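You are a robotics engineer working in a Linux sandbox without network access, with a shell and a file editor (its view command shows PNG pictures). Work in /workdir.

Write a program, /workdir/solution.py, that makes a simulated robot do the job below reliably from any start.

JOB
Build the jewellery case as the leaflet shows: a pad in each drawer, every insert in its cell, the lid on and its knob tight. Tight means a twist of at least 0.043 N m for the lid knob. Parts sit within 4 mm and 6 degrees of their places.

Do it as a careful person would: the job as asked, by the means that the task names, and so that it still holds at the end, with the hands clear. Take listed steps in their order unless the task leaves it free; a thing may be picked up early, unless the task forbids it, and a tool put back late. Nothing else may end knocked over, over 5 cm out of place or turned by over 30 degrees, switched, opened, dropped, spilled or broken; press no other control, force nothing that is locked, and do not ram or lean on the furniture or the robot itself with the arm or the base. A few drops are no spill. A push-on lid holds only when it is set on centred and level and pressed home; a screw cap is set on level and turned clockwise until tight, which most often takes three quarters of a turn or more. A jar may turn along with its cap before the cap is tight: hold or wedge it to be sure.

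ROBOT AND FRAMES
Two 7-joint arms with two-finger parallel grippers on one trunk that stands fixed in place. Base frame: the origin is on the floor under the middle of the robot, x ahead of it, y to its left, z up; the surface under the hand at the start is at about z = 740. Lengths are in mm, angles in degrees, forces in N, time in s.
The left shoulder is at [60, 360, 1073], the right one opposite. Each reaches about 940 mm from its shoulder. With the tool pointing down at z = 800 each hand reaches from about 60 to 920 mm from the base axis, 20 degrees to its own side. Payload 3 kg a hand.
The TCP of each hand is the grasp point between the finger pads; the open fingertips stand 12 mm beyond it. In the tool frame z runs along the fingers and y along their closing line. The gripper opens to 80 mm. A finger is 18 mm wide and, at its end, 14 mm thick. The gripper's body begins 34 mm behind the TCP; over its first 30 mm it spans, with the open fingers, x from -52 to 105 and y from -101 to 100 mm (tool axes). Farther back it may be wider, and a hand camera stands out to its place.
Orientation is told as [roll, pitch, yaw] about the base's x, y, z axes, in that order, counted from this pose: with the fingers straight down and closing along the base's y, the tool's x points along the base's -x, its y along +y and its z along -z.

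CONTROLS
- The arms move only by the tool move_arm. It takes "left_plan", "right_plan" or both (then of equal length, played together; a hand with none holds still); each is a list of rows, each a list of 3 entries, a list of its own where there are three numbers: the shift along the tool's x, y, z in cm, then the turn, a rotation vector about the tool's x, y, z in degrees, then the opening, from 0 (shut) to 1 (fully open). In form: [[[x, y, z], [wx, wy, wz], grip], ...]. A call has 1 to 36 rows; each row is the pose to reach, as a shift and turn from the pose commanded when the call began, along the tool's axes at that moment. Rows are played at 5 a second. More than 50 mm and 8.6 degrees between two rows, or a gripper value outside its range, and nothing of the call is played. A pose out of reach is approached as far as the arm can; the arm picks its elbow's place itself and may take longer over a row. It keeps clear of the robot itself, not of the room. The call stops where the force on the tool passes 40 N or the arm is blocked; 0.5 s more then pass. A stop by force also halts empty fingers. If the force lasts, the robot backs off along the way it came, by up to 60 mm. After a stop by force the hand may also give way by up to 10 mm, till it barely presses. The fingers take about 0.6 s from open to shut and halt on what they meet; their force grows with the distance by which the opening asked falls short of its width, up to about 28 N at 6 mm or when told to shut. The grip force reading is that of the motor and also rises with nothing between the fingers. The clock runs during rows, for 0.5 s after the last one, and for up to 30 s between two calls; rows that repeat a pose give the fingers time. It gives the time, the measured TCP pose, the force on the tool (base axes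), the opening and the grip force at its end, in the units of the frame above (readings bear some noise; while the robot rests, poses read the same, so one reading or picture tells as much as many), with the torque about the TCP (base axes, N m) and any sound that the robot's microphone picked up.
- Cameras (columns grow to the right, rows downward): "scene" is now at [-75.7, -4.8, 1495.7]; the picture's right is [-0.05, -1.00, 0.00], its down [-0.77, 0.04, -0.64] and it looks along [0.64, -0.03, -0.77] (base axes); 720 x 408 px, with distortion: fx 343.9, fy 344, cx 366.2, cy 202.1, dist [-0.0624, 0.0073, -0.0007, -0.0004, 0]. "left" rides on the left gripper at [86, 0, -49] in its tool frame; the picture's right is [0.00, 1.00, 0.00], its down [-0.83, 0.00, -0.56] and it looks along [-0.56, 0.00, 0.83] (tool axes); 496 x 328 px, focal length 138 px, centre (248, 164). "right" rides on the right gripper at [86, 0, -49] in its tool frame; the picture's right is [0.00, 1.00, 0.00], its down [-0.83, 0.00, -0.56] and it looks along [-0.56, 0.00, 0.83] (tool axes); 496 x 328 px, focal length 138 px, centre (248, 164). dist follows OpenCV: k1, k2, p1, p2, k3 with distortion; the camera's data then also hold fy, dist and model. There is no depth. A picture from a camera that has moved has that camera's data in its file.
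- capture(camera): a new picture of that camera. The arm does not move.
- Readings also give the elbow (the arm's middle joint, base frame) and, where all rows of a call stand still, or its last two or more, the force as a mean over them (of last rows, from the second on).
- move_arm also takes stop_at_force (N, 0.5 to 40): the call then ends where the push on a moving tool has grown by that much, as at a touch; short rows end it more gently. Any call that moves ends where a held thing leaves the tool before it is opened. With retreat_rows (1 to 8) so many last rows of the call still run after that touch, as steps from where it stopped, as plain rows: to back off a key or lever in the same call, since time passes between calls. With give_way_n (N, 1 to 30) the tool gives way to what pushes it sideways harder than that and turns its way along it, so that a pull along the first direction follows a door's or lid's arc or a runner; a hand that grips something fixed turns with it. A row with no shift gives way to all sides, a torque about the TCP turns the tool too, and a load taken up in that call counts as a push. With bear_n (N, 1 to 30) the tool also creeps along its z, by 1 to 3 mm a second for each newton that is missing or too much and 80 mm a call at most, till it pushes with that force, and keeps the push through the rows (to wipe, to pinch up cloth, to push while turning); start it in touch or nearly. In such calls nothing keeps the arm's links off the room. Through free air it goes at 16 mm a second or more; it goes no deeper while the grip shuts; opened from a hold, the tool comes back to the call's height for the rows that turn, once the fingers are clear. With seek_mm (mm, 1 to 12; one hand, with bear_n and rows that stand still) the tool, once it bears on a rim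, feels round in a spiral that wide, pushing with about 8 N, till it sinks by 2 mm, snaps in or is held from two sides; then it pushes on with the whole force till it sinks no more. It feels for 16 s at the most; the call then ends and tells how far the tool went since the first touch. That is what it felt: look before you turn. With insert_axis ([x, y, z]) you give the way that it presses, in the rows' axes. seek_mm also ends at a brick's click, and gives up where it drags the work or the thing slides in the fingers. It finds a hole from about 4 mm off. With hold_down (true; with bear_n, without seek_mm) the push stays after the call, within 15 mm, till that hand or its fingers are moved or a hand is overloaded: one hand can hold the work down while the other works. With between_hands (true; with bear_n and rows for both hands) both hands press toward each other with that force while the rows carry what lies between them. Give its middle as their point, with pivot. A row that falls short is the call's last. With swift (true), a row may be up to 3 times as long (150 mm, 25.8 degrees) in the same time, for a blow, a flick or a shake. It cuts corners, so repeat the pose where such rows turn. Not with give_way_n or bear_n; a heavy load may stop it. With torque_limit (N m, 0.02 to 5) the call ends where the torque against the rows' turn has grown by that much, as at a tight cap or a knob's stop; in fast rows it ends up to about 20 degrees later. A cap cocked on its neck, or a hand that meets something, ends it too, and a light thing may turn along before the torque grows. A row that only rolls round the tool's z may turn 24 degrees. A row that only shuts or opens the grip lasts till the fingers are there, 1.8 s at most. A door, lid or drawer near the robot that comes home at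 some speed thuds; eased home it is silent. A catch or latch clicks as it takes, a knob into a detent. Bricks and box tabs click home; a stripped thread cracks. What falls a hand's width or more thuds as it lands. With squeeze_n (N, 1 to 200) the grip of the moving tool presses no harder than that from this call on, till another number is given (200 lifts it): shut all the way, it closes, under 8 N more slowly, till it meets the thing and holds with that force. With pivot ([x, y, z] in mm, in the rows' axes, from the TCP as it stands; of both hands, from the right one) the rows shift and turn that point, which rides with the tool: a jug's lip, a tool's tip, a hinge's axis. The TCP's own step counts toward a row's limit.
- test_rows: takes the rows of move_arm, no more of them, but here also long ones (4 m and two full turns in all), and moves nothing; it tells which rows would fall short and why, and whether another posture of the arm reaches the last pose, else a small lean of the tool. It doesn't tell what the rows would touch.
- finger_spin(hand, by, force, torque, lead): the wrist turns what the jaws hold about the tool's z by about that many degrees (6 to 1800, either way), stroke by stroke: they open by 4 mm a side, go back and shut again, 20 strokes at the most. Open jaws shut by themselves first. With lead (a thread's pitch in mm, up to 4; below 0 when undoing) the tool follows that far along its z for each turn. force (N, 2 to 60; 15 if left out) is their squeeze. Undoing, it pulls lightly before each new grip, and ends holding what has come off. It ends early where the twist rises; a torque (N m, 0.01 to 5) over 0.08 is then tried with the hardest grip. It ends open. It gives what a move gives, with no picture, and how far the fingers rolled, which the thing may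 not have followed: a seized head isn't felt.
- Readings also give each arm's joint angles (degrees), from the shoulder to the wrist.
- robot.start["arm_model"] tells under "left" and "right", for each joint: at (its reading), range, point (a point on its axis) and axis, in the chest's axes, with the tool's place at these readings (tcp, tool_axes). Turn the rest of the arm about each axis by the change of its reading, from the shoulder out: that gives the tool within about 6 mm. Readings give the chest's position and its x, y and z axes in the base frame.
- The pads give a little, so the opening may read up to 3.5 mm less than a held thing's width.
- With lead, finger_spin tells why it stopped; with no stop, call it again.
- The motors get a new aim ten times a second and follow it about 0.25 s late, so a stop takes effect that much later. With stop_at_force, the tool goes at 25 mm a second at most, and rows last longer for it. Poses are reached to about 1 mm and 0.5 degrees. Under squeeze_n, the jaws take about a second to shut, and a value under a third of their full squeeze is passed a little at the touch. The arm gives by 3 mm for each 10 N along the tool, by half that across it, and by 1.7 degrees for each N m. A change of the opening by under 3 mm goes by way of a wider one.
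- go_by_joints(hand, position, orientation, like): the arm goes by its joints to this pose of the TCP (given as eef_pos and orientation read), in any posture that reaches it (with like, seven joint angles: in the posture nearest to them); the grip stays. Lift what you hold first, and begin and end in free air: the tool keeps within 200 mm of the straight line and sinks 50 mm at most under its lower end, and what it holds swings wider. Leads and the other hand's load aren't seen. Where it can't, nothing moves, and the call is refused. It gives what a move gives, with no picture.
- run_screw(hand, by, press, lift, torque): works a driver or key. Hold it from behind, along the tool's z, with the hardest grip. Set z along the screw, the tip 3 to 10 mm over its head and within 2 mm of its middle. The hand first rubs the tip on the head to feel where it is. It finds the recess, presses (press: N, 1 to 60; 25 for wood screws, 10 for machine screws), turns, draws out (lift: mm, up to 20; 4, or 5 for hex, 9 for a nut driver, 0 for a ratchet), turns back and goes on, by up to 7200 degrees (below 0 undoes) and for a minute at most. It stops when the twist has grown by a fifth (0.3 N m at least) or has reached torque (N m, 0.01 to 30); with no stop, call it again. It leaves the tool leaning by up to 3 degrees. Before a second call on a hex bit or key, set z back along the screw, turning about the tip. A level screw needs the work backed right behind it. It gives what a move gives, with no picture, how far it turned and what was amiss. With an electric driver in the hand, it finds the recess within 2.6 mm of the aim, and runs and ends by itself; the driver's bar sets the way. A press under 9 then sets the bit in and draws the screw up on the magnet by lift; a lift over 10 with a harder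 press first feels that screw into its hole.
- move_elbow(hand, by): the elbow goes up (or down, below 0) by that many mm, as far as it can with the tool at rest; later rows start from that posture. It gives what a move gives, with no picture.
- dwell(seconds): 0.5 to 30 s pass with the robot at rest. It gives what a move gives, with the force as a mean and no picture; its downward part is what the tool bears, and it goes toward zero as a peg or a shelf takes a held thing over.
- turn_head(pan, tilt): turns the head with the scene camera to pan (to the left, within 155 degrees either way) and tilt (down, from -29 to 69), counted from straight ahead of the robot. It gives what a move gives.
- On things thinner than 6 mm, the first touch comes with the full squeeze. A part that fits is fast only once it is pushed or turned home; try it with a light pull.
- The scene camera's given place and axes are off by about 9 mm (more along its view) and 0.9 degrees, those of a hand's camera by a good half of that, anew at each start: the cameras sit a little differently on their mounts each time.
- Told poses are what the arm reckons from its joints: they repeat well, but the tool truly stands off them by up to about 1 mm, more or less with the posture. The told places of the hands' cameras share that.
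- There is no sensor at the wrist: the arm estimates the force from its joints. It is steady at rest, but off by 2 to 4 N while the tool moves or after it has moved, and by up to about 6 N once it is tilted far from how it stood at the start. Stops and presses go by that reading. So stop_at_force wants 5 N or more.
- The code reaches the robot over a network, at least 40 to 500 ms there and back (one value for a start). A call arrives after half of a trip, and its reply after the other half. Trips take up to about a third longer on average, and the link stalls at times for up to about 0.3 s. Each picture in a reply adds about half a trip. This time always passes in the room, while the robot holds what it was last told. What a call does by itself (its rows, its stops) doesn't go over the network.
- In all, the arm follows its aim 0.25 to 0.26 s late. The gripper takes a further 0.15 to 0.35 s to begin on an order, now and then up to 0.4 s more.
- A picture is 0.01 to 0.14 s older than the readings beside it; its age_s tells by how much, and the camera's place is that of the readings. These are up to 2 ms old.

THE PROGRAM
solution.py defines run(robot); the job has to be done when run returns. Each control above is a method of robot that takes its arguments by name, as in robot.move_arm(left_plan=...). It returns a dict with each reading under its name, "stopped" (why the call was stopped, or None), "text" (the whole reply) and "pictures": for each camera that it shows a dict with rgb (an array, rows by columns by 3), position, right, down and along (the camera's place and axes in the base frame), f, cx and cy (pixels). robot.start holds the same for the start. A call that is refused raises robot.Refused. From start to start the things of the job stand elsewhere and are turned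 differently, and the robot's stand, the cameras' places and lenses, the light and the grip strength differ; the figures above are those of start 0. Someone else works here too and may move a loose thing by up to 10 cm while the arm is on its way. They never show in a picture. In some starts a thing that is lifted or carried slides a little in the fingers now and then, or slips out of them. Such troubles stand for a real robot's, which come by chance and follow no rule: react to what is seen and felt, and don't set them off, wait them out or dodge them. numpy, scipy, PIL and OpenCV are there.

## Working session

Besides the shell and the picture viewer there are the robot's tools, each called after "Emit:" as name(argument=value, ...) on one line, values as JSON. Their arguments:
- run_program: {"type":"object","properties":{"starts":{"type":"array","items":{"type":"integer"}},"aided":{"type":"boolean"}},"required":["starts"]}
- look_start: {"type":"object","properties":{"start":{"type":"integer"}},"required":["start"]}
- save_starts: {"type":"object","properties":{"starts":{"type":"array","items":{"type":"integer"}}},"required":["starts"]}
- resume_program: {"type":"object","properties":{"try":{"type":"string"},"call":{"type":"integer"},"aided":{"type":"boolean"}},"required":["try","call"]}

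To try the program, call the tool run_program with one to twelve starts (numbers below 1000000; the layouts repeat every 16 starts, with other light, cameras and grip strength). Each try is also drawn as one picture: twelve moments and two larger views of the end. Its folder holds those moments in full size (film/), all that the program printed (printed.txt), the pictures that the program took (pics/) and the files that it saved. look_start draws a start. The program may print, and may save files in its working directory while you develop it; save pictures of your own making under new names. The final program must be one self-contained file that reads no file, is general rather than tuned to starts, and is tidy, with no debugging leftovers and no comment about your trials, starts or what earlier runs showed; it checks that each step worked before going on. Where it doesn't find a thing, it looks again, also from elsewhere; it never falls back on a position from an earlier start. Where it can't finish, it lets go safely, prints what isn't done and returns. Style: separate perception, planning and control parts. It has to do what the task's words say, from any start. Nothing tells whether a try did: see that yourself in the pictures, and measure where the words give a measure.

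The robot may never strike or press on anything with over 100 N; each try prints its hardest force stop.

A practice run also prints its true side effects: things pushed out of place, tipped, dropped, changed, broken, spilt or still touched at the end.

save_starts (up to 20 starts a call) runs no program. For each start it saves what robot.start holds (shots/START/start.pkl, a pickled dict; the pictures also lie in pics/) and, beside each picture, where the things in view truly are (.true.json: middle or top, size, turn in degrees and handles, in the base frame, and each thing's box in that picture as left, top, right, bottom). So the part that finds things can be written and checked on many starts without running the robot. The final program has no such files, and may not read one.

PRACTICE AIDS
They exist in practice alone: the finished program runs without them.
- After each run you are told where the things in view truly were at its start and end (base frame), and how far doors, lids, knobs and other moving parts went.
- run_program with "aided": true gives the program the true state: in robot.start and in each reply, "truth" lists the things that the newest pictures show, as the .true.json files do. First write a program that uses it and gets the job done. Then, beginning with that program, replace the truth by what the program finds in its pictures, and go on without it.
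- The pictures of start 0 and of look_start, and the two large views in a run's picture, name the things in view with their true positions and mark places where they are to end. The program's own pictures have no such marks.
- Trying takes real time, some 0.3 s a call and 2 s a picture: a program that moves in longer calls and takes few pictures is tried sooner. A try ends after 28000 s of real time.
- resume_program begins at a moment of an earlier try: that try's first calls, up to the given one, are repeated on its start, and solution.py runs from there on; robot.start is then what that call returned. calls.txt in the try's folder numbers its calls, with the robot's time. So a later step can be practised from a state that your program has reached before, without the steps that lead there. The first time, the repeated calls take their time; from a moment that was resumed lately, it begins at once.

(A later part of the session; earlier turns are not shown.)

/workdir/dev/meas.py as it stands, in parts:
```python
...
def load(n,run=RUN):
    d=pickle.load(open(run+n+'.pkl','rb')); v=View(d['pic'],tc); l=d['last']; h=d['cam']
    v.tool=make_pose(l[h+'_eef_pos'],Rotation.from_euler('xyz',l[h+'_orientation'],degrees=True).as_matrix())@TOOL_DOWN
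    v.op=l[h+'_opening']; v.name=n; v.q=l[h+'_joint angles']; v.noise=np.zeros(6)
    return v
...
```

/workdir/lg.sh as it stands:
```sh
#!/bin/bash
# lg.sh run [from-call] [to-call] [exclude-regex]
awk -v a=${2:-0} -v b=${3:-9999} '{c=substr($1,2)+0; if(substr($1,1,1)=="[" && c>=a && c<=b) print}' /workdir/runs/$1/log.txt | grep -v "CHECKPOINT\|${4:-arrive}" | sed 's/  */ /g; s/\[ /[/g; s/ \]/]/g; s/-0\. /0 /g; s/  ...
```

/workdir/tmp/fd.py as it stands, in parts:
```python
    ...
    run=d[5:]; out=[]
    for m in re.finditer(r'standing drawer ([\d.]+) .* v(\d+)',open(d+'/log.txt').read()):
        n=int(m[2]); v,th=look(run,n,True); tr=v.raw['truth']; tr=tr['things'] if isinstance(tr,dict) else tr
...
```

```bash
cd /workdir && cat src/50_arm.py dev/debug.py dev/lib.py tmp/ov.py
```

```text
# ========================================================================================= control


class Setback(Exception):
    """A step didn't work, and the job goes on from how things are."""


class Stuck(Exception):
    """The job can't go on."""


class Arm:
    """One arm with its gripper and its camera."""

    def __init__(self, robot, name, bench):
        self.robot, self.name, self.bench = robot, name, bench
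        self.reach = Reach(robot.start, name)
        self.tool = Thing(hand_shape(FULL_OPENING), np.eye(4))
        self.read(robot.start)
        self.aim, self.grip = self.pose, min(self.opening, FULL_OPENING)
        self.camera = Camera(robot.start["pictures"][name], self.pose)
        self.load, self.grasp, self.held_opening, self.parked = None, None, 0.0, False

    def read(self, reply):
        angles = Rotation.from_euler("xyz", reply[self.name + "_orientation"], degrees=True)
        self.pose = self.tool.pose = make_pose(reply[self.name + "_eef_pos"], angles.as_matrix()) @ TOOL_DOWN
        self.opening, self.joints = reply[self.name + "_opening"], reply[self.name + "_joint angles"]
        self.force = np.array(reply[self.name + "_wrist_force"], float)
        self.reply = reply

    def send(self, poses, **options):
        """One call with a row for each pose. True if the last one was reached without a stop."""
        steps = [to_vector(inverse(self.aim) @ pose) for pose in poses]
        rows = [[(step[:3] / 10).tolist(), step[3:].tolist(), self.grip / FULL_OPENING] for step in steps]
        self.read(self.robot.move_arm(**{self.name + "_plan": rows}, **options))
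        distance, angle = gap(poses[-1], self.pose)
        reached = not self.reply["stopped"] and distance < 6 and angle < 3
        self.aim = poses[-1] if reached and "bear_n" not in options else self.pose
        return reached

    def play(self, poses, grip=None, **options):
        """Plays rows through the poses. True if the last one was reached without a stop."""
        self.grip = self.grip if grip is None else float(np.clip(grip, 0, FULL_OPENING))
        reached = True
        while poses and reached:
            count = next((k + 1 for k, pose in enumerate(poses[:36]) if gap(self.aim, pose)[1] > 130), 36)
            reached, poses = self.send(poses[:count], **options), poses[count:]
        if self.load is not None:
            self.check_load()
        return reached

    def check_load(self):
        if "left the tool" in (self.reply["stopped"] or ""):
            self.send([self.aim] * 8)
        if self.opening < max(self.held_opening / 2, self.held_opening - 12):
            note("DROPPED", self.load, self.load.position, self.opening)
            self.bench.lost, self.load = self.load, None
            self.bench.lost.ride(None)
            raise Setback(f"the {self.bench.lost.shape.name} slipped out of the fingers")

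    @property
    def wound_up(self):
        """Whether the elbow has swung far round from the top."""
        return abs(self.joints[2]) > 60 and abs(self.joints[1]) > 10

    def unwind(self):
        """Brings the elbow back to the top. The tool swings on the way, so it must be in free air."""
        angles = Rotation.from_matrix((self.aim @ TOOL_DOWN)[:3, :3]).as_euler("xyz", degrees=True)
        try:
            self.read(self.robot.go_by_joints(hand=self.name, position=self.aim[:3, 3].tolist(), orientation=angles.tolist(),
                                              like=self.reach.posture(self.aim)))
        except self.robot.Refused as why:
            note("refused", why)
            self.read(self.robot.move_elbow(hand=self.name, by=200))
        self.aim = self.pose
        note("unwound", self.name, self.joints)

    def go(self, *goals, grip=None, step=45.0, rest=0, **options):
        """Straight legs through the goals, with so many still rows at the end."""
        poses = [self.aim]
        for goal in goals:
            poses += self.reach.leg(poses[-1], goal, step)
        return self.play(poses[1:] + [poses[-1]] * rest, grip, **options)

    def arrive(self, goal, run_up, points, tries=5):
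        """Comes to the goal by way of the run-up, and again with a corrected aim while the joints'
        friction leaves the points (in the tool frame) off to the side."""
        aim, direction = goal, run_up / np.linalg.norm(run_up)
        for _ in range(tries):
            if not self.go(make_pose(run_up) @ aim, aim, step=10, rest=3):
                return False
            error = apply(self.pose, points) - apply(goal, points)
            note("arrive", np.abs(error).max(axis=0))
            if np.abs(error - np.outer(error @ direction, direction)).max() < 0.35:
                break
            aim = aim @ between(np.eye(4), inverse(self.pose) @ goal, 0.8)
        return True

    def feel(self, move, force=7.0, step=3.0):
        """Shifts the tool, stopping at a touch. Returns by how much it fell short."""
        start, length = self.aim, np.linalg.norm(move)
        before, count = self.pose[:3, 3], int(np.ceil(length / step))
        self.play([make_pose(move * k / count) @ start for k in range(1, count + 1)], stop_at_force=force)
        note("feel", move, self.pose[:3, 3] - before, self.force, bool(self.reply["stopped"]))
        return length - (self.pose[:3, 3] - before) @ move / length

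    def press(self, force, **options):
        """Bears straight down with that force."""
        down = self.aim[:3, :3].T @ -UP
        self.play([self.aim] * 8, bear_n=force, insert_axis=down.tolist(), **options)
        note("press", force, options, self.pose[:3, 3], self.force, _told(self.reply))

    def spin(self, degrees, torque):
        """Turns what is between the fingers clockwise and lets go of it. True if the twist rose to the torque."""
        self.read(self.robot.finger_spin(hand=self.name, by=degrees, force=15, torque=torque, lead=THREAD_PITCH))
        self.aim, self.grip = self.pose, self.opening
        note("spin", self.pose[:3, 3], self.reply["stopped"], _told(self.reply))
        return "twist" in self.reply["text"]

    def set_grip(self, opening, squeeze=200):
        self.play([self.aim], opening, squeeze_n=squeeze)

    def take(self, thing, grasp):
        """Shuts the fingers on a thing. False, with the fingers open again, if they don't find its width."""
        self.set_grip(0, SQUEEZE.get(thing.shape, 200))
        if thing.shape is PILLOW:
            self.play([self.aim] * 6)
        note("grip", thing, self.opening, grasp.width, self.reply[self.name + "_gripper_force"])
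        least = grasp.width / 2 if thing.shape is PILLOW else max(grasp.width - 4, 0.4)
        if not least < self.opening < grasp.width + 2:
            self.set_grip(max(grasp.opening, self.opening + 5))
            return False
        offset = to_vector(inverse(grasp.on(thing)) @ self.pose) * (1, 0, 1, 0, 1, 0)
        thing.host, thing.seat = self.tool, inverse(grasp.pose @ from_vector(offset))
        self.load, self.grasp, self.held_opening = thing, grasp, self.opening
        return True

    def let_go(self, host, seat, play=7.0):
        """Opens the fingers by so much and leaves the load at its seat in the host, or on the table."""
        self.load.host, self.load.seat, self.load = host, seat, None
        self.set_grip(self.grasp.width + play)

    def look(self):
        picture = self.robot.capture(camera=self.name)["pictures"][self.name]
        return View(picture, self.camera, self.pose, self.opening, self.bench)


# ---- development only
import pickle, os, sys, types, io, time, traceback
np.set_printoptions(precision=2, suppress=True, linewidth=200)
_S = dict(calls=0, t=0, looks=0, bench=None)
_log = open("log.txt", "w")
_SHAPES = {s.name: s for s in (CASE, LID, KNOB, FULL_RACK, DRAWER, PAD, ROLL, STUD_PAD, PILLOW, RACK, LONG_DIVIDER, SHORT_DIVIDER)}


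def _fmt(a):
    if isinstance(a, Thing): return a.shape.name
    if isinstance(a, View): return "v%d" % getattr(a, "n", -1)
    if isinstance(a, (float, np.floating)): return "%.2f" % a
    if isinstance(a, (tuple, list)): return "(" + ",".join(_fmt(b) for b in a) + ")"
    return str(a)


def _told(reply):
    return [l[:230] for l in reply["text"].split("\n") if l and not l.startswith(("left_", "right_", "chest", "head", "t:"))]


def note(*a):
    _log.write("[%d %.0f] " % (_S["calls"], _S["t"]) + " ".join(_fmt(b) for b in a) + "\n"); _log.flush()
    if isinstance(a[-1], View) and hasattr(a[-1], "n"):
        pickle.dump([(t.shape.name, t.pose) for t in _S["bench"].things], open("look%03d.after" % a[-1].n, "wb"))


class _Proxy:
    def __init__(self, robot): self._r, self.start, self.Refused = robot, robot.start, robot.Refused
    def __getattr__(self, name):
        def call(**kw):
            reply = getattr(self._r, name)(**kw)
            _S["calls"] += 1; _S["t"] = reply.get("t", _S["t"]); _S["reply"] = reply
            if reply.get("stopped") and name != "finger_spin" and "stop_at_force" not in kw: note("STOPPED", reply["stopped"])
            extra = [l for l in reply["text"].split("\n") if l.lower().startswith(("sound", "heard", "micro"))]
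            if extra: note("SOUND", *extra)
            return reply
        return call


_look = Arm.look
def _dev_look(self):
    view = _look(self); view.n = _S["looks"]; _S["looks"] += 1
    things = [(t.shape.name, t.pose) for t in _S["bench"].things]
    note("JOINTS", self.name, [int(j) for j in self.joints])
    pickle.dump(dict(pic=_S["reply"]["pictures"][self.name], pose=self.pose, op=self.opening, arm=self.name, cam=dict(self.camera.__dict__),
                     things=things, hosts=[None if t.host is None else _S['bench'].things.index(t.host) if t.host in _S['bench'].things else -1 for t in _S['bench'].things], call=_S["calls"], truth=_S["reply"].get("truth")), open("look%03d.pkl" % view.n, "wb"))
    truth = _S["reply"].get("truth")
    if truth and self.load is not None:
        t = self.load; mid = apply(t.pose, (t.shape.vertices.min(axis=0) + t.shape.vertices.max(axis=0)) / 2)
        items = truth["things"] if isinstance(truth, dict) else truth
        best = min((i for i in items if "centre" in i), key=lambda i: np.linalg.norm(mid - i["centre"]))
        if np.linalg.norm(mid - best["centre"]) < 25:
            note("TRUE", best["name"], "tool-axes", (best["centre"] - mid) @ self.pose[:3, :3], "yaw", wrap(best.get("yaw", 0) - yaw_of(t.pose), 90), "tilt", best.get("tilt"))
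    return view
Arm.look = _dev_look


class _P(pickle.Pickler):
    def persistent_id(self, o):
        if isinstance(o, _Proxy): return "robot"
        if isinstance(o, Shape) and o.name in _SHAPES: return o.name
        if isinstance(o, type) and globals().get(o.__name__) is o and o.__module__ == __name__: return "class " + o.__name__


def checkpoint(builder):
    note("CHECKPOINT")
    for arm in builder.arms: arm.reply = {k: v for k, v in arm.reply.items() if k != "pictures"}
    _P(open("state%d.pkl" % _S["calls"], "wb")).dump((builder, _S["calls"], _S["looks"]))


def run(robot):
    robot = _Proxy(robot)
    if "arm_model" not in robot.start or robot.start["t"] > 0:
        class U(pickle.Unpickler):
            def persistent_load(self, i): return robot if i == "robot" else globals()[i[6:]] if i.startswith("class ") else _SHAPES[i]
        builder, _S["calls"], _S["looks"] = U(open("/workdir/runs/" + RESUME + ".pkl", "rb")).load()
    else:
        builder = Builder(robot)
    _S["bench"] = builder.bench
    t0 = time.process_time()
    try:
        globals().get("experiment", Builder.build)(builder)
    except Exception:
        note("EXC", traceback.format_exc()[-900:]); print(traceback.format_exc().strip().split("\n")[-1][-100:])
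    note("cpu", time.process_time() - t0)
import sys,time,glob,json,pickle,os
for f in sorted(glob.glob('/workdir/src/*.py')): exec(compile(open(f).read(),f,'exec'))
exec(open('/workdir/dev/vis.py').read())
def rd(r,n):
    return make_pose(r[n+'_eef_pos'],Rotation.from_euler('xyz',r[n+'_orientation'],degrees=True).as_matrix())@TOOL_DOWN
def survey(s,run='006'):
    d=pickle.load(open(glob.glob(f'/workdir/runs/{run}*_start{s}/survey.pkl')[0],'rb')); st=d['start']
    cams={n:Camera(st['pictures'][n],rd(st,n)) for n in('left','right')}
    vs=[]
    for v in sorted(d['views'],key=lambda v:abs(tool_yaw(v['pose']))+abs(v['pose'][1,3])/100):
        w=View(v['pic'],cams[v['arm']],v['pose'],v['op'],Bench()); w.raw=v; vs.append(w)
    return vs,cams,st
def truth(s):
    return json.load(open(glob.glob(f'/workdir/shots/{s%16}/pics/*scene.true.json')[0]))['things']
SH={x.name:x for x in(CASE,LID,KNOB,FULL_RACK,DRAWER,PAD,ROLL,STUD_PAD,PILLOW,RACK,LONG_DIVIDER,SHORT_DIVIDER)}
def solved(s):
    vs,cams,st=survey(s); a,b=pickle.load(open(f'/workdir/tmp/found{s}.pkl','rb'))
    for n in cams: cams[n].mount=b[n]
    return vs,cams,st,[Thing(SH[n],p) for n,p in a]
def g8(a,lo=0,hi=1): return cv2.cvtColor((soft(a,lo,hi)*255).astype(np.uint8)[::-1,::-1].copy(),cv2.COLOR_GRAY2BGR)
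def note(*a): pass
class FakeArm:
    def __init__(s,st,n): s.name=n; s.reach=Reach(st,n)
def bench(s):
    a,g,st=pickle.load(open(f'/workdir/tmp/bench{s}.pkl','rb')); th=[Thing(SH[n],p) for n,p,h in a]
    for t,(n,p,h) in zip(th,a): t.host=None if h is None else th[h]
    G=Ground.__new__(Ground); G.__dict__=g
    return Bench(th,G),st
def look(run,n,after=False):
    d=pickle.load(open(f'/workdir/runs/{run}/look{n:03d}.pkl','rb'))
    c=Camera.__new__(Camera); c.__dict__=d['cam']
    th=pickle.load(open(f'/workdir/runs/{run}/look{n:03d}.after','rb')) if after else d['things']
    th=[Thing(SH[a],p) for a,p in th]; tool=Thing(hand_shape(80),d['pose'])
    for k,h in enumerate(d.get('hosts',())):
        if h is not None: th[k].ride(tool if h<0 else th[h])
    b=Bench(th,ground(run)); v=View(d['pic'],c,d['pose'],d['op'],b); v.raw=d; v.bench=b
    return v,th
def raw(v,sc=1): return cv2.resize(np.asarray(v.raw['pic']['rgb'])[:,:,2::-1].copy(),None,fx=sc,fy=sc,interpolation=cv2.INTER_CUBIC)
def survey2(run,n=10):
    "fresh (uncalibrated) survey views of a run"
    cams={}; vs=[]
    for k in range(n):
        d=pickle.load(open(f'/workdir/runs/{run}/look{k:03d}.pkl','rb'))
        if d['arm'] not in cams:
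            c=Camera.__new__(Camera); c.told_mount=c.mount=d['cam']['told_mount']; c.table_colour=None; cams[d['arm']]=c
        v=View(d['pic'],cams[d['arm']],d['pose'],d['op'],Bench()); v.raw=d; vs.append(v)
    return vs,cams

class _U(pickle.Unpickler):
    def persistent_load(self,i): return None if i=='robot' else globals()[i[6:]] if i.startswith('class ') else SH[i]
def state(run,call=None):
    fs=sorted(glob.glob(f'/workdir/runs/{run}/state*.pkl'),key=lambda f:int(f.split('state')[1][:-4]))
    return _U(open(fs[0] if call is None else f'/workdir/runs/{run}/state{call}.pkl','rb')).load()[0]
_G={}
def ground(run):
    if run not in _G:
        try: _G[run]=state(run).bench.ground
        except Exception: _G[run]=None
    return _G[run]
def _told(r): return ''
def checkpoint(b): pass
exec(open('/workdir/dev/lib.py').read())
# ov.py cols run:n[:names] ...
ims=[]
for a in sys.argv[2:]:
    run,n,*names=a.split(':')
    v,th=look(run,int(n),os.path.exists(f'/workdir/runs/{run}/look{int(n):03d}.after'))
    if names:
        near=[t for t in th if np.linalg.norm(t.position[:2]-v.tool[:2,3])<200]
        sel=[min([t for t in th if t.shape.name.startswith(k.replace('_',' ').rstrip('.')) and (not k.endswith('.') or t.shape.name==k[:-1])],key=lambda t:np.linalg.norm(t.position-v.tool[:3,3])) for k in names[0].split(',')]
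        ims.append(overlay(v,sel,near,2,False)[:560,96:896] if not os.environ.get("Z") else overlay(v,sel,near,5,True))
    else: ims.append(raw(v,2)[:560,96:896])
c=int(sys.argv[1]); w=min(800,1920//c); sheet(ims,'/workdir/tmp/o.png',c,w,int(w*.7))
```

```bash
cd /workdir && ls runs | tail -30 && cat dev/vis.py && ./lg.sh 018_start27 45 60 "JOINTS\|arrive"; echo; ./lg.sh 018_start27 110 128 "JOINTS\|arrive"; echo;  ./lg.sh 018_start23 330 340 "JOINTS\|arrive"; echo;  ./lg.sh 018_start24 24 32 "JOINTS\|arrive"; echo;  ./lg.sh 018_start28 24 34 "JOINTS\|arrive"
```

```text
011_start9
012_start2
012_start6
013_start6
014_start6
015_start0
015_start1
015_start2
015_start3
015_start4
015_start5
015_start7
015_start8
016_start0
017_start16
017_start18
017_start19
017_start21
018_start20
018_start21
018_start22
018_start23
018_start24
018_start25
018_start26
018_start27
018_start28
018_start29
018_start30
018_start31
import pickle
np.set_printoptions(precision=2,suppress=True,linewidth=200)
def overlay(view,things,others=(),sc=3,crop=True,reach=2):
    im=np.clip(view.image*140,0,255).astype(np.uint8)[:,:,::-1]
    im=cv2.resize(im,None,fx=sc,fy=sc,interpolation=cv2.INTER_CUBIC); allp=[]
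    for t in things:
        e=Edges(view,t,[o for o in list(things)+list(others) if o is not t]).search(reach)
        p=view.project(apply(t.pose,e.points)); r=e.residuals(); allp.append(p)
        for q,rr,w in zip(p,r,e.weights):
            col=(0,255,0) if abs(rr)<0.5 and w>.1 else (0,255,255) if abs(rr)<0.9 and w>.1 else (255,0,255)
            cv2.circle(im,tuple(int(v) for v in np.round(((q+.5)*sc-.5)*16)),16,col,-1,cv2.LINE_AA,4)
    allp=np.concatenate(allp) if allp else np.zeros((0,2))
    if crop and len(allp):
        a=np.maximum(allp.min(0)-12,0).astype(int)*sc; b=(allp.max(0)+12).astype(int)*sc
        im=im[a[1]:b[1],a[0]:b[0]]
    return im
def sheet(ims,out,cols=3,w=600,h=420):
    M=np.zeros((h*((len(ims)+cols-1)//cols),w*cols,3),np.uint8)
    for k,i in enumerate(ims):
        s=min(w/i.shape[1],h/i.shape[0]); i=cv2.resize(i,(int(i.shape[1]*s),int(i.shape[0]*s)),interpolation=cv2.INTER_AREA if s<1 else cv2.INTER_CUBIC)
        M[k//cols*h:k//cols*h+i.shape[0],k%cols*w:k%cols*w+i.shape[1]]=i
    cv2.imwrite(out,M)
46 feel [0 0 -11.63] [0.1 0.2 -11.1] [3. 2.6 -1.3] False
46 short 0.53
50 feel [0 0 -31.7] [-0.3 0.2 -28.3] [0.4 -0.4 0.8] True
50 excess drawer pad 0.40
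51 fill a pad in a drawer None
51 aside drawer pad None
53 standing drawer pad 1.00 [-0.41 0.62 0 0 0 0.11] v14
55 feel [0 0 -9.] [0.8 -0.2 -5.2] [2.6 1.8 -1.4] True
56 STOPPED stopped in row 12 (left hand): the force on the tool passed its limit at 40 N (the readings are from after the stop); the commanded pose is
56 drag [718. 107.5 768.] [1.2 3.3 2.2] stopped in row 12 (left hand): the force on the tool passed its limit at 40 N (the readings are from after the
57 fill a pad in a drawer (0.00,left,[712.1 135.99 740.])
60 standing drawer 1.00 [-0.47 1.11 0 0 0 0.09] v15

110 drag [647.2 81.4 768.2] [0.7 0.2 3.2] None
111 fill a pad in a drawer (1.00,left,[648.31 80.24 740.])
113 standing drawer 0.94 [-0.23 0.65 0 0 0 0.31] v25
113 search drawer pad ([639.33 57.48 740.])
116 standing drawer pad 1.00 [1.1 1.05 0 0 0 0.16] v26
118 feel [-0.5 1.27 -15.2] [0.7 1.2 -1.7] [1.5 3.4 -0.9] True
118 pick failed
119 fill a pad in a drawer None
119 aside drawer pad None
121 standing drawer pad 1.00 [0.08 0.17 0 0 0 -0.18] v27
123 feel [0 0 -9.] [-0.2 -0.4 -5.7] [1.5 1. 0.5] True
124 STOPPED stopped in row 6 (left hand): the force on the tool passed its limit at 40 N (the readings are from after the stop); the commanded pose is
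124 drag [649.2 77.8 768.2] [4. -0.4 0.6] stopped in row 6 (left hand): the force on the tool passed its limit at 40 N (the readings are from after th
125 fill a pad in a drawer (1.00,left,[653.1 84.35 740.])
127 standing drawer 0.95 [-0.08 -0.39 0 0 0 -0.08] v28
127 search drawer pad ([645.58 64.18 740.])

330 fill a ring roll None
330 aside ring roll (1.10,right,[640. -445.])
332 standing ring roll 1.00 [-0.2 -1.42 0 0 0 3.58] v56
334 feel [-0.36 0.32 -19.88] [-1.2 0 -20.3] [-1.5 1.4 0.6] False
335 grip ring roll 0.00 14.50 24.70
336 pick failed
337 fill a ring roll None
337 aside ring roll (1.10,right,[640. -445.])
339 standing ring roll 0.00 [0. 0 0 0 0 0.] v57
339 search ring roll ([650.73 -488.96 740.])
339 fill a ring roll None
339 aside ring roll (2.22,right,[655. -445.])

26 standing drawer 0.91 [0.09 0.51 0 0 0 0.07] v10
28 feel [0.09 -0.27 -15.7] [0.1 0.1 -5.] [-0.4 -1.5 2.] True
28 pick failed
29 aside drawer (3.54,left,[415. 305.])
31 standing drawer 0.00 [-1.28 0.01 0 0 0 0.26] v11
31 search drawer ([417.41 -57.53 740.])
31 aside drawer (4.04,right,[520. -295.])

26 standing drawer 0.90 [0.06 0.02 0 0 0 0.11] v10
28 feel [0.11 0.09 -27.5] [0.2 0 -27.5] [-0.2 -1.7 2.3] False
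29 grip drawer 0.00 50.40 11.70
30 pick failed
31 aside drawer (5.44,right,[520. -130.])
33 standing drawer 0.00 [0. 0 0 0 0 0.] v11
33 search drawer ([539.97 -13.7 740.])
33 aside drawer (4.87,right,[520. -130.])
```

```bash
cd /workdir && W=170 ./lg.sh 018_start27 51 145 "arrive\|measure\|short\|excess"; sed -n '54,58p;108,111p;123,125p' runs/018_start27/calls.txt | cut -c1-400; ls runs/018_start27 | head -30
```

```text
51 fill a pad in a drawer None
51 aside drawer pad None
53 JOINTS left (21,55,4,66,-4,58,30)
53 standing drawer pad 1.00 [-0.41 0.62 0 0 0 0.11] v14
55 feel [0 0 -9.] [0.8 -0.2 -5.2] [2.6 1.8 -1.4] True
57 fill a pad in a drawer (0.00,left,[712.1 135.99 740.])
60 JOINTS left (-7,27,45,129,-34,35,-115)
60 standing drawer 1.00 [-0.47 1.11 0 0 0 0.09] v15
62 JOINTS left (5,45,21,86,-19,51,-53)
62 standing drawer pad 0.00 [0. 0 0 0 0 0.] v16
62 search drawer pad ([726.69 56.37 740.])
62 fill a pad in a drawer None
62 aside drawer pad None
64 JOINTS left (20,58,4,59,-4,61,27)
64 standing drawer pad 1.00 [0.36 0.24 0 0 0 0.07] v17
66 feel [0 0 -9.] [0.6 -0.2 -5.2] [0.7 0.9 1.] True
67 drag [713.4 133.8 768.1] [1.4 -0.4 6.3] None
68 fill a pad in a drawer (0.00,left,[712.8 135.16 740.])
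71 JOINTS left (-6,27,45,128,-34,36,-115)
71 standing drawer 0.98 [0.04 0.01 0 0 0 -0.05] v18
73 JOINTS left (5,46,21,86,-19,51,-53)
73 standing drawer pad 0.00 [0. 0 0 0 0 0.] v19
73 search drawer pad ([724.7 83.2 740.])
73 fill a pad in a drawer None
73 aside drawer pad (3.56,left,[715. 140.])
75 JOINTS left (7,48,21,82,-19,53,-53)
75 standing drawer pad 1.00 [0.3 0.4 0 0 0 0.03] v20
77 feel [0.35 -0.62 -15.95] [0.2 -0.9 -16.7] [2.1 3.3 -0.3] False
78 grip drawer pad 44.50 45.00 23.10
80 feel [0 0 -12.3] [0. 0.2 -10.7] [1.1 1.5 4.9] False
82 fill a pad in a drawer (0.00,left,[715. 140. 740.])
85 JOINTS left (-5,27,44,128,-33,35,-115)
85 standing drawer 0.99 [0.06 0.01 0 0 0 0.05] v21
88 JOINTS left (12,49,9,76,-9,54,-6)
88 standing drawer pad 1.00 [-0.61 -0.02 0 0 0 0.05] v22
90 feel [0.31 -0.54 -13.8] [0. -0.7 -13.7] [1.9 1. 1.2] False
91 grip drawer pad 44.50 45.00 23.20
94 JOINTS left (-2,37,38,122,-41,34,-112)
94 TRUE drawer pad tool-axes [0.4 -0.4 -0.95] yaw -0.10 tilt 0
100 feel [0 0 -11.4] [0.2 -0.5 -11.1] [1.2 1.1 0.5] False
104 feel [0 0 -28.6] [0.5 -0.6 -25.2] [-0.1 2.2 0.6] True
105 fill a pad in a drawer None
105 aside drawer pad None
107 JOINTS left (8,39,27,101,-24,45,-62)
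107 standing drawer pad 1.00 [0.65 0.37 0 0 0 0.12] v24
109 feel [0 0 -9.] [-0.1 -0.2 -5.7] [2.8 2.9 0.] True
110 drag [647.2 81.4 768.2] [0.7 0.2 3.2] None
111 fill a pad in a drawer (1.00,left,[648.31 80.24 740.])
113 JOINTS left (21,17,7,133,-4,29,35)
113 standing drawer 0.94 [-0.23 0.65 0 0 0 0.31] v25
113 search drawer pad ([639.33 57.48 740.])
116 JOINTS left (-3,35,35,111,-30,42,-119)
116 standing drawer pad 1.00 [1.1 1.05 0 0 0 0.16] v26
118 feel [-0.5 1.27 -15.2] [0.7 1.2 -1.7] [1.5 3.4 -0.9] True
118 pick failed
119 fill a pad in a drawer None
119 aside drawer pad None
121 JOINTS left (10,38,23,100,-20,45,-64)
121 standing drawer pad 1.00 [0.08 0.17 0 0 0 -0.18] v27
123 feel [0 0 -9.] [-0.2 -0.4 -5.7] [1.5 1. 0.5] True
125 fill a pad in a drawer (1.00,left,[653.1 84.35 740.])
127 JOINTS left (25,17,3,133,-2,29,33)
127 standing drawer 0.95 [-0.08 -0.39 0 0 0 -0.08] v28
127 search drawer pad ([645.58 64.18 740.])
130 JOINTS left (-1,34,32,111,-27,41,-122)
130 standing drawer pad 1.00 [1.04 0.98 0 0 0 0.23] v29
132 feel [-0.17 0.83 -15.8] [-0.3 0.8 -16.6] [2.3 0.7 0.5] False
133 grip drawer pad 44.50 45.00 23.20
136 JOINTS left (33,22,-2,137,2,21,32)
136 TRUE drawer pad tool-axes [-0.4 -0.27 -0.45] yaw 0.40 tilt 0
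142 feel [0 0 -11.8] [0.3 -0.2 -11.6] [0.8 1.5 -0.1] False
54 150.2 s move_arm
55 152.3 s move_arm
56 155.4 s move_arm
57 156.6 s move_arm
58 161.5 s move_arm
108 271.3 s move_arm
109 273.2 s move_arm
110 275.5 s move_arm
111 276.7 s move_arm
123 303.8 s move_arm
124 305.8 s move_arm
125 306.9 s move_arm
calls.txt
film
film.png
log.txt
look000.pkl
look001.pkl
look002.pkl
look003.pkl
look004.pkl
look005.pkl
look006.pkl
look007.pkl
look008.pkl
look009.pkl
look010.after
look010.pkl
look011.after
look011.pkl
look012.after
look012.pkl
look013.after
look013.pkl
look014.after
look014.pkl
look015.after
look015.pkl
look016.after
look016.pkl
look017.after
look017.pkl
```

```bash
cd /workdir && python tmp/ov.py 3 018_start27:14 018_start27:16 018_start27:19 018_start27:24 018_start27:26 018_start27:29 && ls runs/018_start27/film | head -20
```

```text
00_0s.png
01_43s.png
02_106s.png
03_152s.png
04_213s.png
05_304s.png
06_420s.png
07_577s.png
08_796s.png
09_934s.png
10_1097s.png
11_1248s.png
```

View /workdir/tmp/o.png

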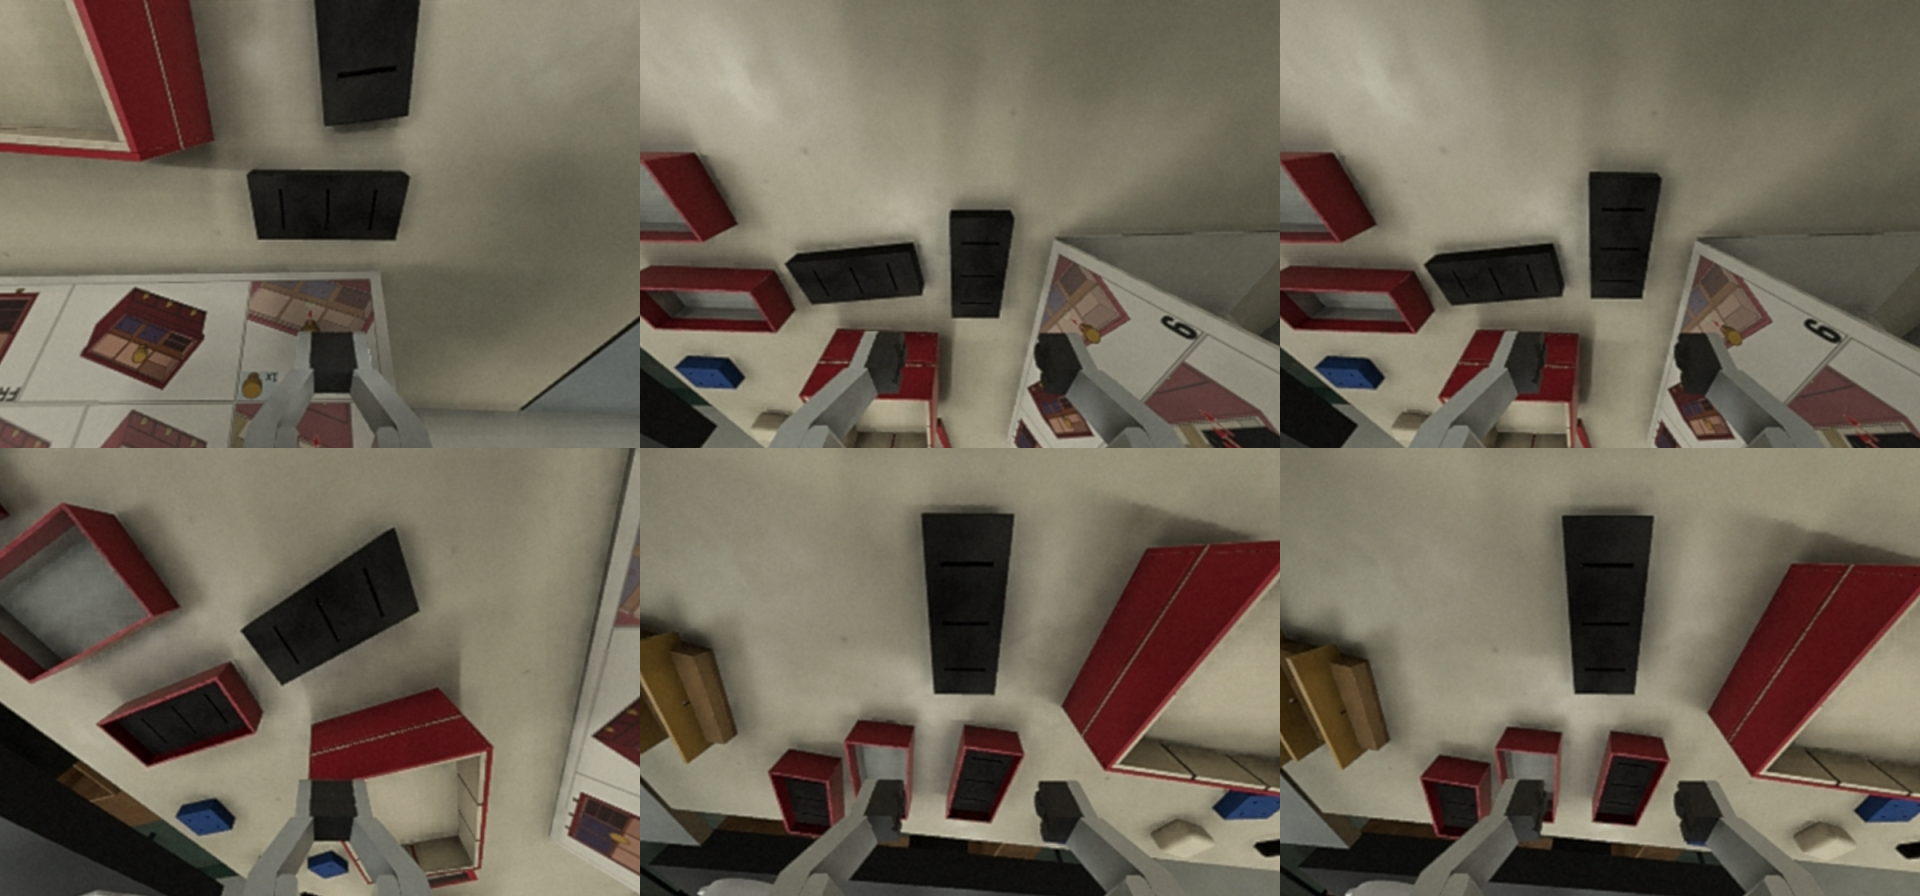

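```bash
cd /workdir && for f in runs/*/log.txt; do grep -H -B3 "DROPPED" $f | grep "grip\|DROPPED\|STOPPED" | cut -c1-170 | sed 's/runs\///; s/\/log.txt//'; done | sed 's/  */ /g' | head -70
```

```text
015_start0-[161 335] grip drawer 49.20 50.40 7.50
015_start0-[162 337] STOPPED stopped in row 8 (left hand): the held thing left the tool; the commanded pose is now the measured one
015_start0:[163 339] DROPPED drawer [714.48 171.63 827.8 ]
015_start3-[50 133] grip drawer pad 43.90 45 42.60
015_start3-[51 134] STOPPED stopped in row 5 (left hand): the held thing left the tool; the commanded pose is now the measured one
015_start3:[52 136] DROPPED drawer pad [616.6 279.97 786.5 ]
015_start8-[183 393] grip drawer 49.30 50.40 6.50
015_start8-[184 395] STOPPED stopped in row 7 (left hand): the held thing left the tool; the commanded pose is now the measured one
015_start8:[185 397] DROPPED drawer [718.32 175.99 824.6 ]
015_start8-[402 839] STOPPED stopped in row 5 (right hand): the held thing left the tool; the commanded pose is now the measured one
015_start8:[403 841] DROPPED watch pillow [ 464.85 -130.15 823.1 ]
018_start24-[296 689] grip ring roll 47.60 48.10 34.30
018_start24-[297 694] STOPPED stopped in row 19 (right hand): the held thing left the tool; the commanded pose is now the measured one
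018_start24:[298 696] DROPPED ring roll [ 547.38 -239.26 777.3 ] 0.00
018_start24-[307 712] grip ring roll 47.60 48.10 33.70
018_start24-[308 716] STOPPED stopped in row 16 (right hand): the held thing left the tool; the commanded pose is now the measured one
018_start24:[309 718] DROPPED ring roll [ 540.45 -135.96 819.8 ] 0.00
```

```bash
cd /workdir && for f in runs/01[5-8]*/log.txt; do echo "$(echo $f | cut -d/ -f2) grips $(grep -c '] grip' $f) drops $(grep -c DROPPED $f) moved $(grep -c '] search' $f)"; done | paste - - ; cat tmp/slides.py | head -30; W=170 ./lg.sh 018_start24 290 330 "JOINTS\|arrive"
```

```text
015_start0 grips 10 drops 1 moved 2	015_start1 grips 23 drops 0 moved 1
015_start2 grips 7 drops 0 moved 8	015_start3 grips 8 drops 1 moved 8
015_start4 grips 25 drops 0 moved 3	015_start5 grips 8 drops 0 moved 7
015_start7 grips 13 drops 0 moved 0	015_start8 grips 21 drops 2 moved 8
016_start0 grips 0 drops 0 moved 0	017_start16 grips 11 drops 0 moved 1
017_start18 grips 4 drops 0 moved 5	017_start19 grips 16 drops 0 moved 6
017_start21 grips 33 drops 0 moved 0	018_start20 grips 8 drops 0 moved 7
018_start21 grips 8 drops 0 moved 6	018_start22 grips 7 drops 0 moved 8
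018_start23 grips 30 drops 0 moved 4	018_start24 grips 28 drops 2 moved 4
018_start25 grips 11 drops 0 moved 7	018_start26 grips 12 drops 0 moved 9
018_start27 grips 25 drops 0 moved 4	018_start28 grips 14 drops 0 moved 7
018_start29 grips 12 drops 0 moved 5	018_start30 grips 16 drops 0 moved 7
018_start31 grips 11 drops 0 moved 7	
import re,glob,sys,numpy as np
for d in sorted(glob.glob('/workdir/runs/'+sys.argv[1]),key=lambda d:(d.split('_')[0],int(d.split('start')[1]))):
    ev=[];n=0;last=None
    for l in open(d+'/log.txt'):
        if '] grip ' in l: n+=1; last=None
        m=re.search(r'\[(\d+) \d+\] TRUE (.*) tool-axes \[(.*?)\] yaw (\S+) tilt (\S+)',l)
        if m:
            v=np.array(m[3].split(),float)
            if (abs(v[2])>1.8 or abs(v[0])>2.6 or float(m[5])>=2) and last is None: ev.append(f"{m[1]}:{m[2]} x{v[0]:.0f} z{v[2]:.1f} t{m[5]}"); last=1
        m=re.search(r'\[(\d+) \d+\] DROPPED (.*) \[(.*)\]',l)
        if m: ev.append(f"{m[1]}:DROP {m[2]} h{float(m[3].split()[2])-740:.0f}")
    print(d.split('/')[-1],n,'grips;','; '.join(ev))
291 standing case 0.97 [-0.21 -0.05 0 0 0 -0.] v53
293 standing ring roll 1.00 [0.03 -0.29 0 0 0 -0.52] v54
295 feel [0.31 0.45 -15.1] [-0.4 0.4 -15.1] [1. -1.7 -0.2] False
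296 grip ring roll 47.60 48.10 34.30
297 STOPPED stopped in row 19 (right hand): the held thing left the tool; the commanded pose is now the measured one
298 DROPPED ring roll [547.38 -239.26 777.3] 0.00
298 SETBACK the ring roll slipped out of the fingers
300 standing ring roll 0.00 [0. 0 0 0 0 0.] v55
300 search ring roll ([531.05 -307.66 740.])
300 fill a ring roll (0.00,right,[531.05 -307.66 740.])
302 standing case 0.98 [0.24 -0.15 0 0 0 0.02] v56
304 standing ring roll 1.00 [-0.16 0.01 0 0 0 -0.] v57
306 feel [0.41 1.59 -16.] [0.6 1.2 -16.1] [1. -1.6 0.4] False
307 grip ring roll 47.60 48.10 33.70
308 STOPPED stopped in row 16 (right hand): the held thing left the tool; the commanded pose is now the measured one
309 DROPPED ring roll [540.45 -135.96 819.8] 0.00
309 SETBACK the ring roll slipped out of the fingers
311 standing ring roll 0.00 [0. 0 0 0 0 0.] v58
311 search ring roll ([562.9 -194.15 740.])
311 fill a ring roll None
311 aside ring roll (4.00,right,[625. -505.])
313 standing ring roll 1.00 [-0.2 -0.21 0 0 0 -1.07] v59
315 feel [1.72 1.42 -18.31] [2.6 1. -17.3] [0. -1.2 0.3] False
316 grip ring roll 14.30 14.50 33.90
318 feel [0 0 -12.3] [0.4 -0.2 -11.] [-1.1 1.1 2.4] False
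320 fill a ring roll (0.00,right,[625. -505. 740.])
322 standing case 0.98 [-0.35 -0.14 0 0 0 0.04] v60
325 standing ring roll 1.00 [-3.52 -1.13 0 0 0 0.06] v61
327 feel [1.31 1.46 -15.4] [1.1 1.4 -15.3] [1.1 0.9 1.2] False
328 grip ring roll 47.60 48.10 33.80
```

```bash
cd /workdir && for s in 23 24 27; do W=120 ./lg.sh 018_start$s 0 999 "JOINTS\|arrive" | grep -A1 " out \|drawer in" | grep -v "^--" | grep -v "feel\|fill" | head -24; echo; done
```

```text
126 standing drawer 0.94 [0.42 -0.19 0 0 0 0.01] v24
135 standing case 0.84 [0.14 -0.53 0 0 0 -0.45] v25
145 drawer in [0.72 -76.14 4.3] [-2. 0 -0.7] None
149 standing case 0.83 [0.85 0.11 0 0 0 0.41] v27
149 out -0.68 74.25
149 measure drawer 0.91 [-0.62 -1.36 0.04 0 0 -0.05] v27
155 out -0.33 -0.57
155 measure drawer 0.00 [0 0.09 0 0 0 -0.] v28
158 standing drawer 0.97 [-0.06 0.48 0 0 0 0.09] v29
168 standing case 0.94 [0.31 -0.38 0 0 0 0.19] v30
180 drawer in [-53.8 -76.38 4.71] [-1.4 0.3 -0.6] None
184 standing case 0.92 [1.08 0.71 0 0 0 0.56] v32
184 out -0.63 74.55
184 measure drawer 0.91 [-0.67 -2.18 0.08 0 0 -0.05] v32
190 out -0.88 -0.91
190 measure drawer 0.00 [-0.01 -0.54 0 0 0 -0.] v33
190 aside drawer (1.76,left,[550. 260.])
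202 wound (33.50,28.20,-65.40,111.90,29.80,59.30,45.40)
214 standing case 0.93 [-0.68 0.59 0 0 0 -0.39] v36
224 drawer in [54.42 -76.15 4.1] [-1.6 0.8 -0.9] None
228 standing case 0.86 [-1.33 -0.02 0 0 0 -0.54] v38
228 out 1.48 73.60
228 measure drawer 0.79 [0.69 -1.77 -0.03 0 0 0.05] v38
234 out 0.82 -0.49

123 standing drawer 0.95 [-0.19 0.31 0 0 0 -0.02] v26
132 standing case 0.86 [0.63 1.11 0 0 0 0.14] v27
144 drawer in [1.53 -75.51 4.9] [-1.3 0.3 0.3] None
148 standing case 0.84 [1.1 -0.02 0 0 0 0.53] v29
148 out -0.27 73.49
148 measure drawer 0.76 [-0.68 -1.94 0 0 0 -0.05] v29
154 out -0.68 -0.74
154 measure drawer 0.00 [0. 1.28 0 0 0 0.] v30
158 standing drawer 0.84 [0.24 0.14 0 0 0 0.25] v31
168 standing case 0.93 [-0.03 -0.1 0 0 0 0.14] v32
178 drawer in [-54.58 -76.17 4.6] [-1.1 1. 1.4] None
182 standing case 0.93 [0.91 0.44 0 0 0 0.37] v34
182 out -0.98 74.26
182 measure drawer 0.84 [-0.59 -1.49 0.01 0 0 -0.04] v34
188 out -0.89 -1.11
188 measure drawer 0.00 [0.01 1.05 0 0 0 0.] v35
190 standing drawer 0.95 [0.41 2.21 0 0 0 -0.07] v36
199 standing case 0.88 [-0.26 0 0 0 0 -0.2] v37
211 drawer in [53.58 -76.29 4.21] [-0.9 1.2 -1.1] None
215 standing case 0.87 [-1.34 0.93 0 0 0 -0.39] v39
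215 out 0.45 74.85
215 measure drawer 0.83 [0.42 -1.51 0.08 0 0 0.03] v39
221 out 0.50 -1.03
221 measure drawer 0.00 [0. 0.79 0 0 0 0.] v40

149 standing drawer 0.97 [0.45 -0.23 0 0 0 0.03] v31
158 standing case 0.85 [1.08 -0.52 0 0 0 -0.02] v32
166 drawer in [0.94 -75.48 4.5] [0.3 2.1 -1.4] None
170 standing case 0.83 [1.08 -0.29 0 0 0 0.61] v34
170 out -0.94 73.18
170 measure drawer 1.00 [-0.95 -0.05 0.1 0 0 -0.05] v34
176 out -0.86 1.34
176 measure drawer 0.85 [0.01 1.42 0 0 0 0.] v35
178 standing drawer 0.94 [-0.26 0.23 0 0 0 -0.53] v36
187 standing case 0.90 [0.13 0.13 0 0 0 0.06] v37
199 drawer in [-54.38 -76.14 4.5] [0.2 1.1 0.3] None
203 standing case 0.92 [0.82 0.55 0 0 0 0.15] v39
203 out -0.39 74.55
203 measure drawer 1.00 [-0.01 0 0.06 0 0 -0.] v39
209 out -0.08 -0.01
209 measure drawer 1.00 [0.01 1.07 0 0 0 0.] v40
212 standing drawer 0.99 [0.03 1.2 0 0 0 0.12] v41
221 standing case 0.93 [0.64 0.3 0 0 0 -0.13] v42
232 drawer in [54.5 -75.77 4.12] [-0.1 1. -1.6] None
236 standing case 0.89 [-0.97 0.4 0 0 0 -0.33] v44
236 out 0.91 73.86
236 measure drawer 0.99 [0.52 -1.29 0.06 0 0 0.03] v44
242 out 1.20 1.70
242 measure drawer 0.85 [-0.01 0.51 0 0 0 -0.] v45
```

```bash
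cd /workdir && for s in 23 24 27; do W=330 ./lg.sh 018_start$s 0 999 "JOINTS\|arrive" | grep "spin\|excess knob" ; echo; done; python - <<'E'
import pickle
d=pickle.load(open('/workdir/runs/018_start24/look058.pkl','rb'))
t=d['truth']; t=t['things'] if isinstance(t,dict) else t
for i in t[:16]: print({k:v for k,v in i.items() if k not in('box',)})
E
```

```text
484 spin [563.4 64.3 833.1] None (fingers rolled: 360.0,strokes: 4)
486 spin [564. 64.8 832.4] None (fingers rolled: 360.0,strokes: 4)
488 spin [563.3 63.6 833.1] None (fingers rolled: 360.0,strokes: 4)
490 spin [563.4 64.6 833.7] the twist at the wrist rose to the torque asked for (fingers rolled: 324.0,strokes: 5,stopped: the twist at the wrist rose to the torque asked for)
492 spin [564.3 65.1 833.9] the twist at the wrist rose to the torque asked for (fingers rolled: 2.0,strokes: 2,stopped: the twist at the wrist rose to the torque asked for)
495 excess knob -0.63

495 spin [438.1 -102.8 832.8] None (stops so far: 2, the hardest at 40 N,fingers rolled: 360.0,strokes: 4)
497 spin [438.1 -102. 832.3] None (stops so far: 2, the hardest at 40 N,fingers rolled: 360.0,strokes: 8)
499 spin [439.2 -100.8 833.3] None (stops so far: 2, the hardest at 40 N,fingers rolled: 360.0,strokes: 4)
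501 spin [439.2 -101.4 833.1] the twist at the wrist rose to the torque asked for (stops so far: 2, the hardest at 40 N,fingers rolled: 314.0,strokes: 5,stopped: the twist at the wrist rose to the torque asked for)
503 spin [438.9 -101.2 833.2] the twist at the wrist rose to the torque asked for (stops so far: 2, the hardest at 40 N,fingers rolled: 2.0,strokes: 2,stopped: the twist at the wrist rose to the torque asked for)
506 excess knob 0.10

491 spin [648.2 -120.3 832.6] None (stops so far: 2, the hardest at 40 N,fingers rolled: 360.0,strokes: 3)
493 spin [646.9 -119.1 833.3] None (stops so far: 2, the hardest at 40 N,fingers rolled: 360.0,strokes: 3)
495 spin [647.5 -119.9 832.5] None (stops so far: 2, the hardest at 40 N,fingers rolled: 360.0,strokes: 3)
497 spin [647.8 -119.8 833.3] the twist at the wrist rose to the torque asked for (stops so far: 2, the hardest at 40 N,fingers rolled: 313.0,strokes: 4,stopped: the twist at the wrist rose to the torque asked for)
499 spin [647.9 -119.7 833.4] the twist at the wrist rose to the torque asked for (stops so far: 2, the hardest at 40 N,fingers rolled: 2.0,strokes: 2,stopped: the twist at the wrist rose to the torque asked for)
502 excess knob 0.56

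{'name': 'jewellery case', 'centre': [439.0, -104.0, 774.0], 'size': [168.0, 110.0, 69.0], 'yaw': -179.0, 'tilt': 0, 'foot_top_z': [740.0, 809.0]}
{'name': 'small drawer', 'centre': [439.0, -97.0, 759.0], 'size': [50.0, 117.0, 29.0], 'yaw': -179.0, 'tilt': 0, 'foot_top_z': [744.0, 773.0]}
{'name': 'drawer pad', 'centre': [384.0, -103.0, 754.0], 'size': [45.0, 101.0, 16.0], 'yaw': 1.0, 'tilt': 0, 'foot_top_z': [746.0, 762.0]}
{'name': 'small drawer', 'centre': [383.0, -98.0, 759.0], 'size': [50.0, 117.0, 29.0], 'yaw': -179.0, 'tilt': 0, 'foot_top_z': [744.0, 773.0]}
{'name': 'drawer pad', 'centre': [495.0, -101.0, 754.0], 'size': [45.0, 101.0, 16.0], 'yaw': 1.0, 'tilt': 0, 'foot_top_z': [746.0, 762.0]}
{'name': 'small drawer', 'centre': [495.0, -96.0, 759.0], 'size': [50.0, 117.0, 29.0], 'yaw': -179.0, 'tilt': 0, 'foot_top_z': [744.0, 773.0]}
{'name': 'drawer pad', 'centre': [439.0, -102.0, 754.0], 'size': [45.0, 101.0, 16.0], 'yaw': -179.0, 'tilt': 0, 'foot_top_z': [746.0, 762.0]}
{'name': 'long divider', 'centre': [439.0, -104.0, 793.0], 'size': [161.0, 2.0, 28.0], 'yaw': -179.0, 'tilt': 0, 'foot_top_z': [779.0, 807.0]}
{'name': 'short divider', 'centre': [465.0, -103.0, 793.0], 'size': [103.0, 2.0, 28.0], 'yaw': -89.0, 'tilt': 0, 'foot_top_z': [779.0, 807.0]}
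{'name': 'short divider', 'centre': [413.0, -105.0, 793.0], 'size': [103.0, 2.0, 28.0], 'yaw': -89.0, 'tilt': 0, 'foot_top_z': [779.0, 807.0]}
{'name': 'ring roll', 'centre': [630.0, -556.0, 748.0], 'size': [49.0, 15.0, 17.0], 'yaw': 61.0, 'tilt': 0, 'foot_top_z': [740.0, 757.0]}
{'name': 'ring roll', 'centre': [563.0, -194.0, 755.0], 'size': [49.0, 15.0, 17.0], 'yaw': -5.0, 'tilt': 17, 'foot_top_z': [740.0, 770.0]}
{'name': 'ring roll', 'centre': [491.0, -62.0, 787.0], 'size': [49.0, 15.0, 17.0], 'yaw': 1.0, 'tilt': 0, 'foot_top_z': [779.0, 796.0]}
{'name': 'watch pillow', 'centre': [419.0, -230.0, 753.0], 'size': [49.0, 46.0, 26.0], 'yaw': 89.0, 'tilt': 0, 'foot_top_z': [740.0, 766.0]}
{'name': 'stud pad', 'centre': [648.0, -131.0, 748.0], 'size': [49.0, 46.0, 16.0], 'yaw': -73.0, 'tilt': 0, 'foot_top_z': [740.0, 756.0]}
{'name': 'watch pillow', 'centre': [532.0, -452.0, 753.0], 'size': [49.0, 46.0, 26.0], 'yaw': 56.0, 'tilt': 0, 'foot_top_z': [740.0, 766.0]}
```

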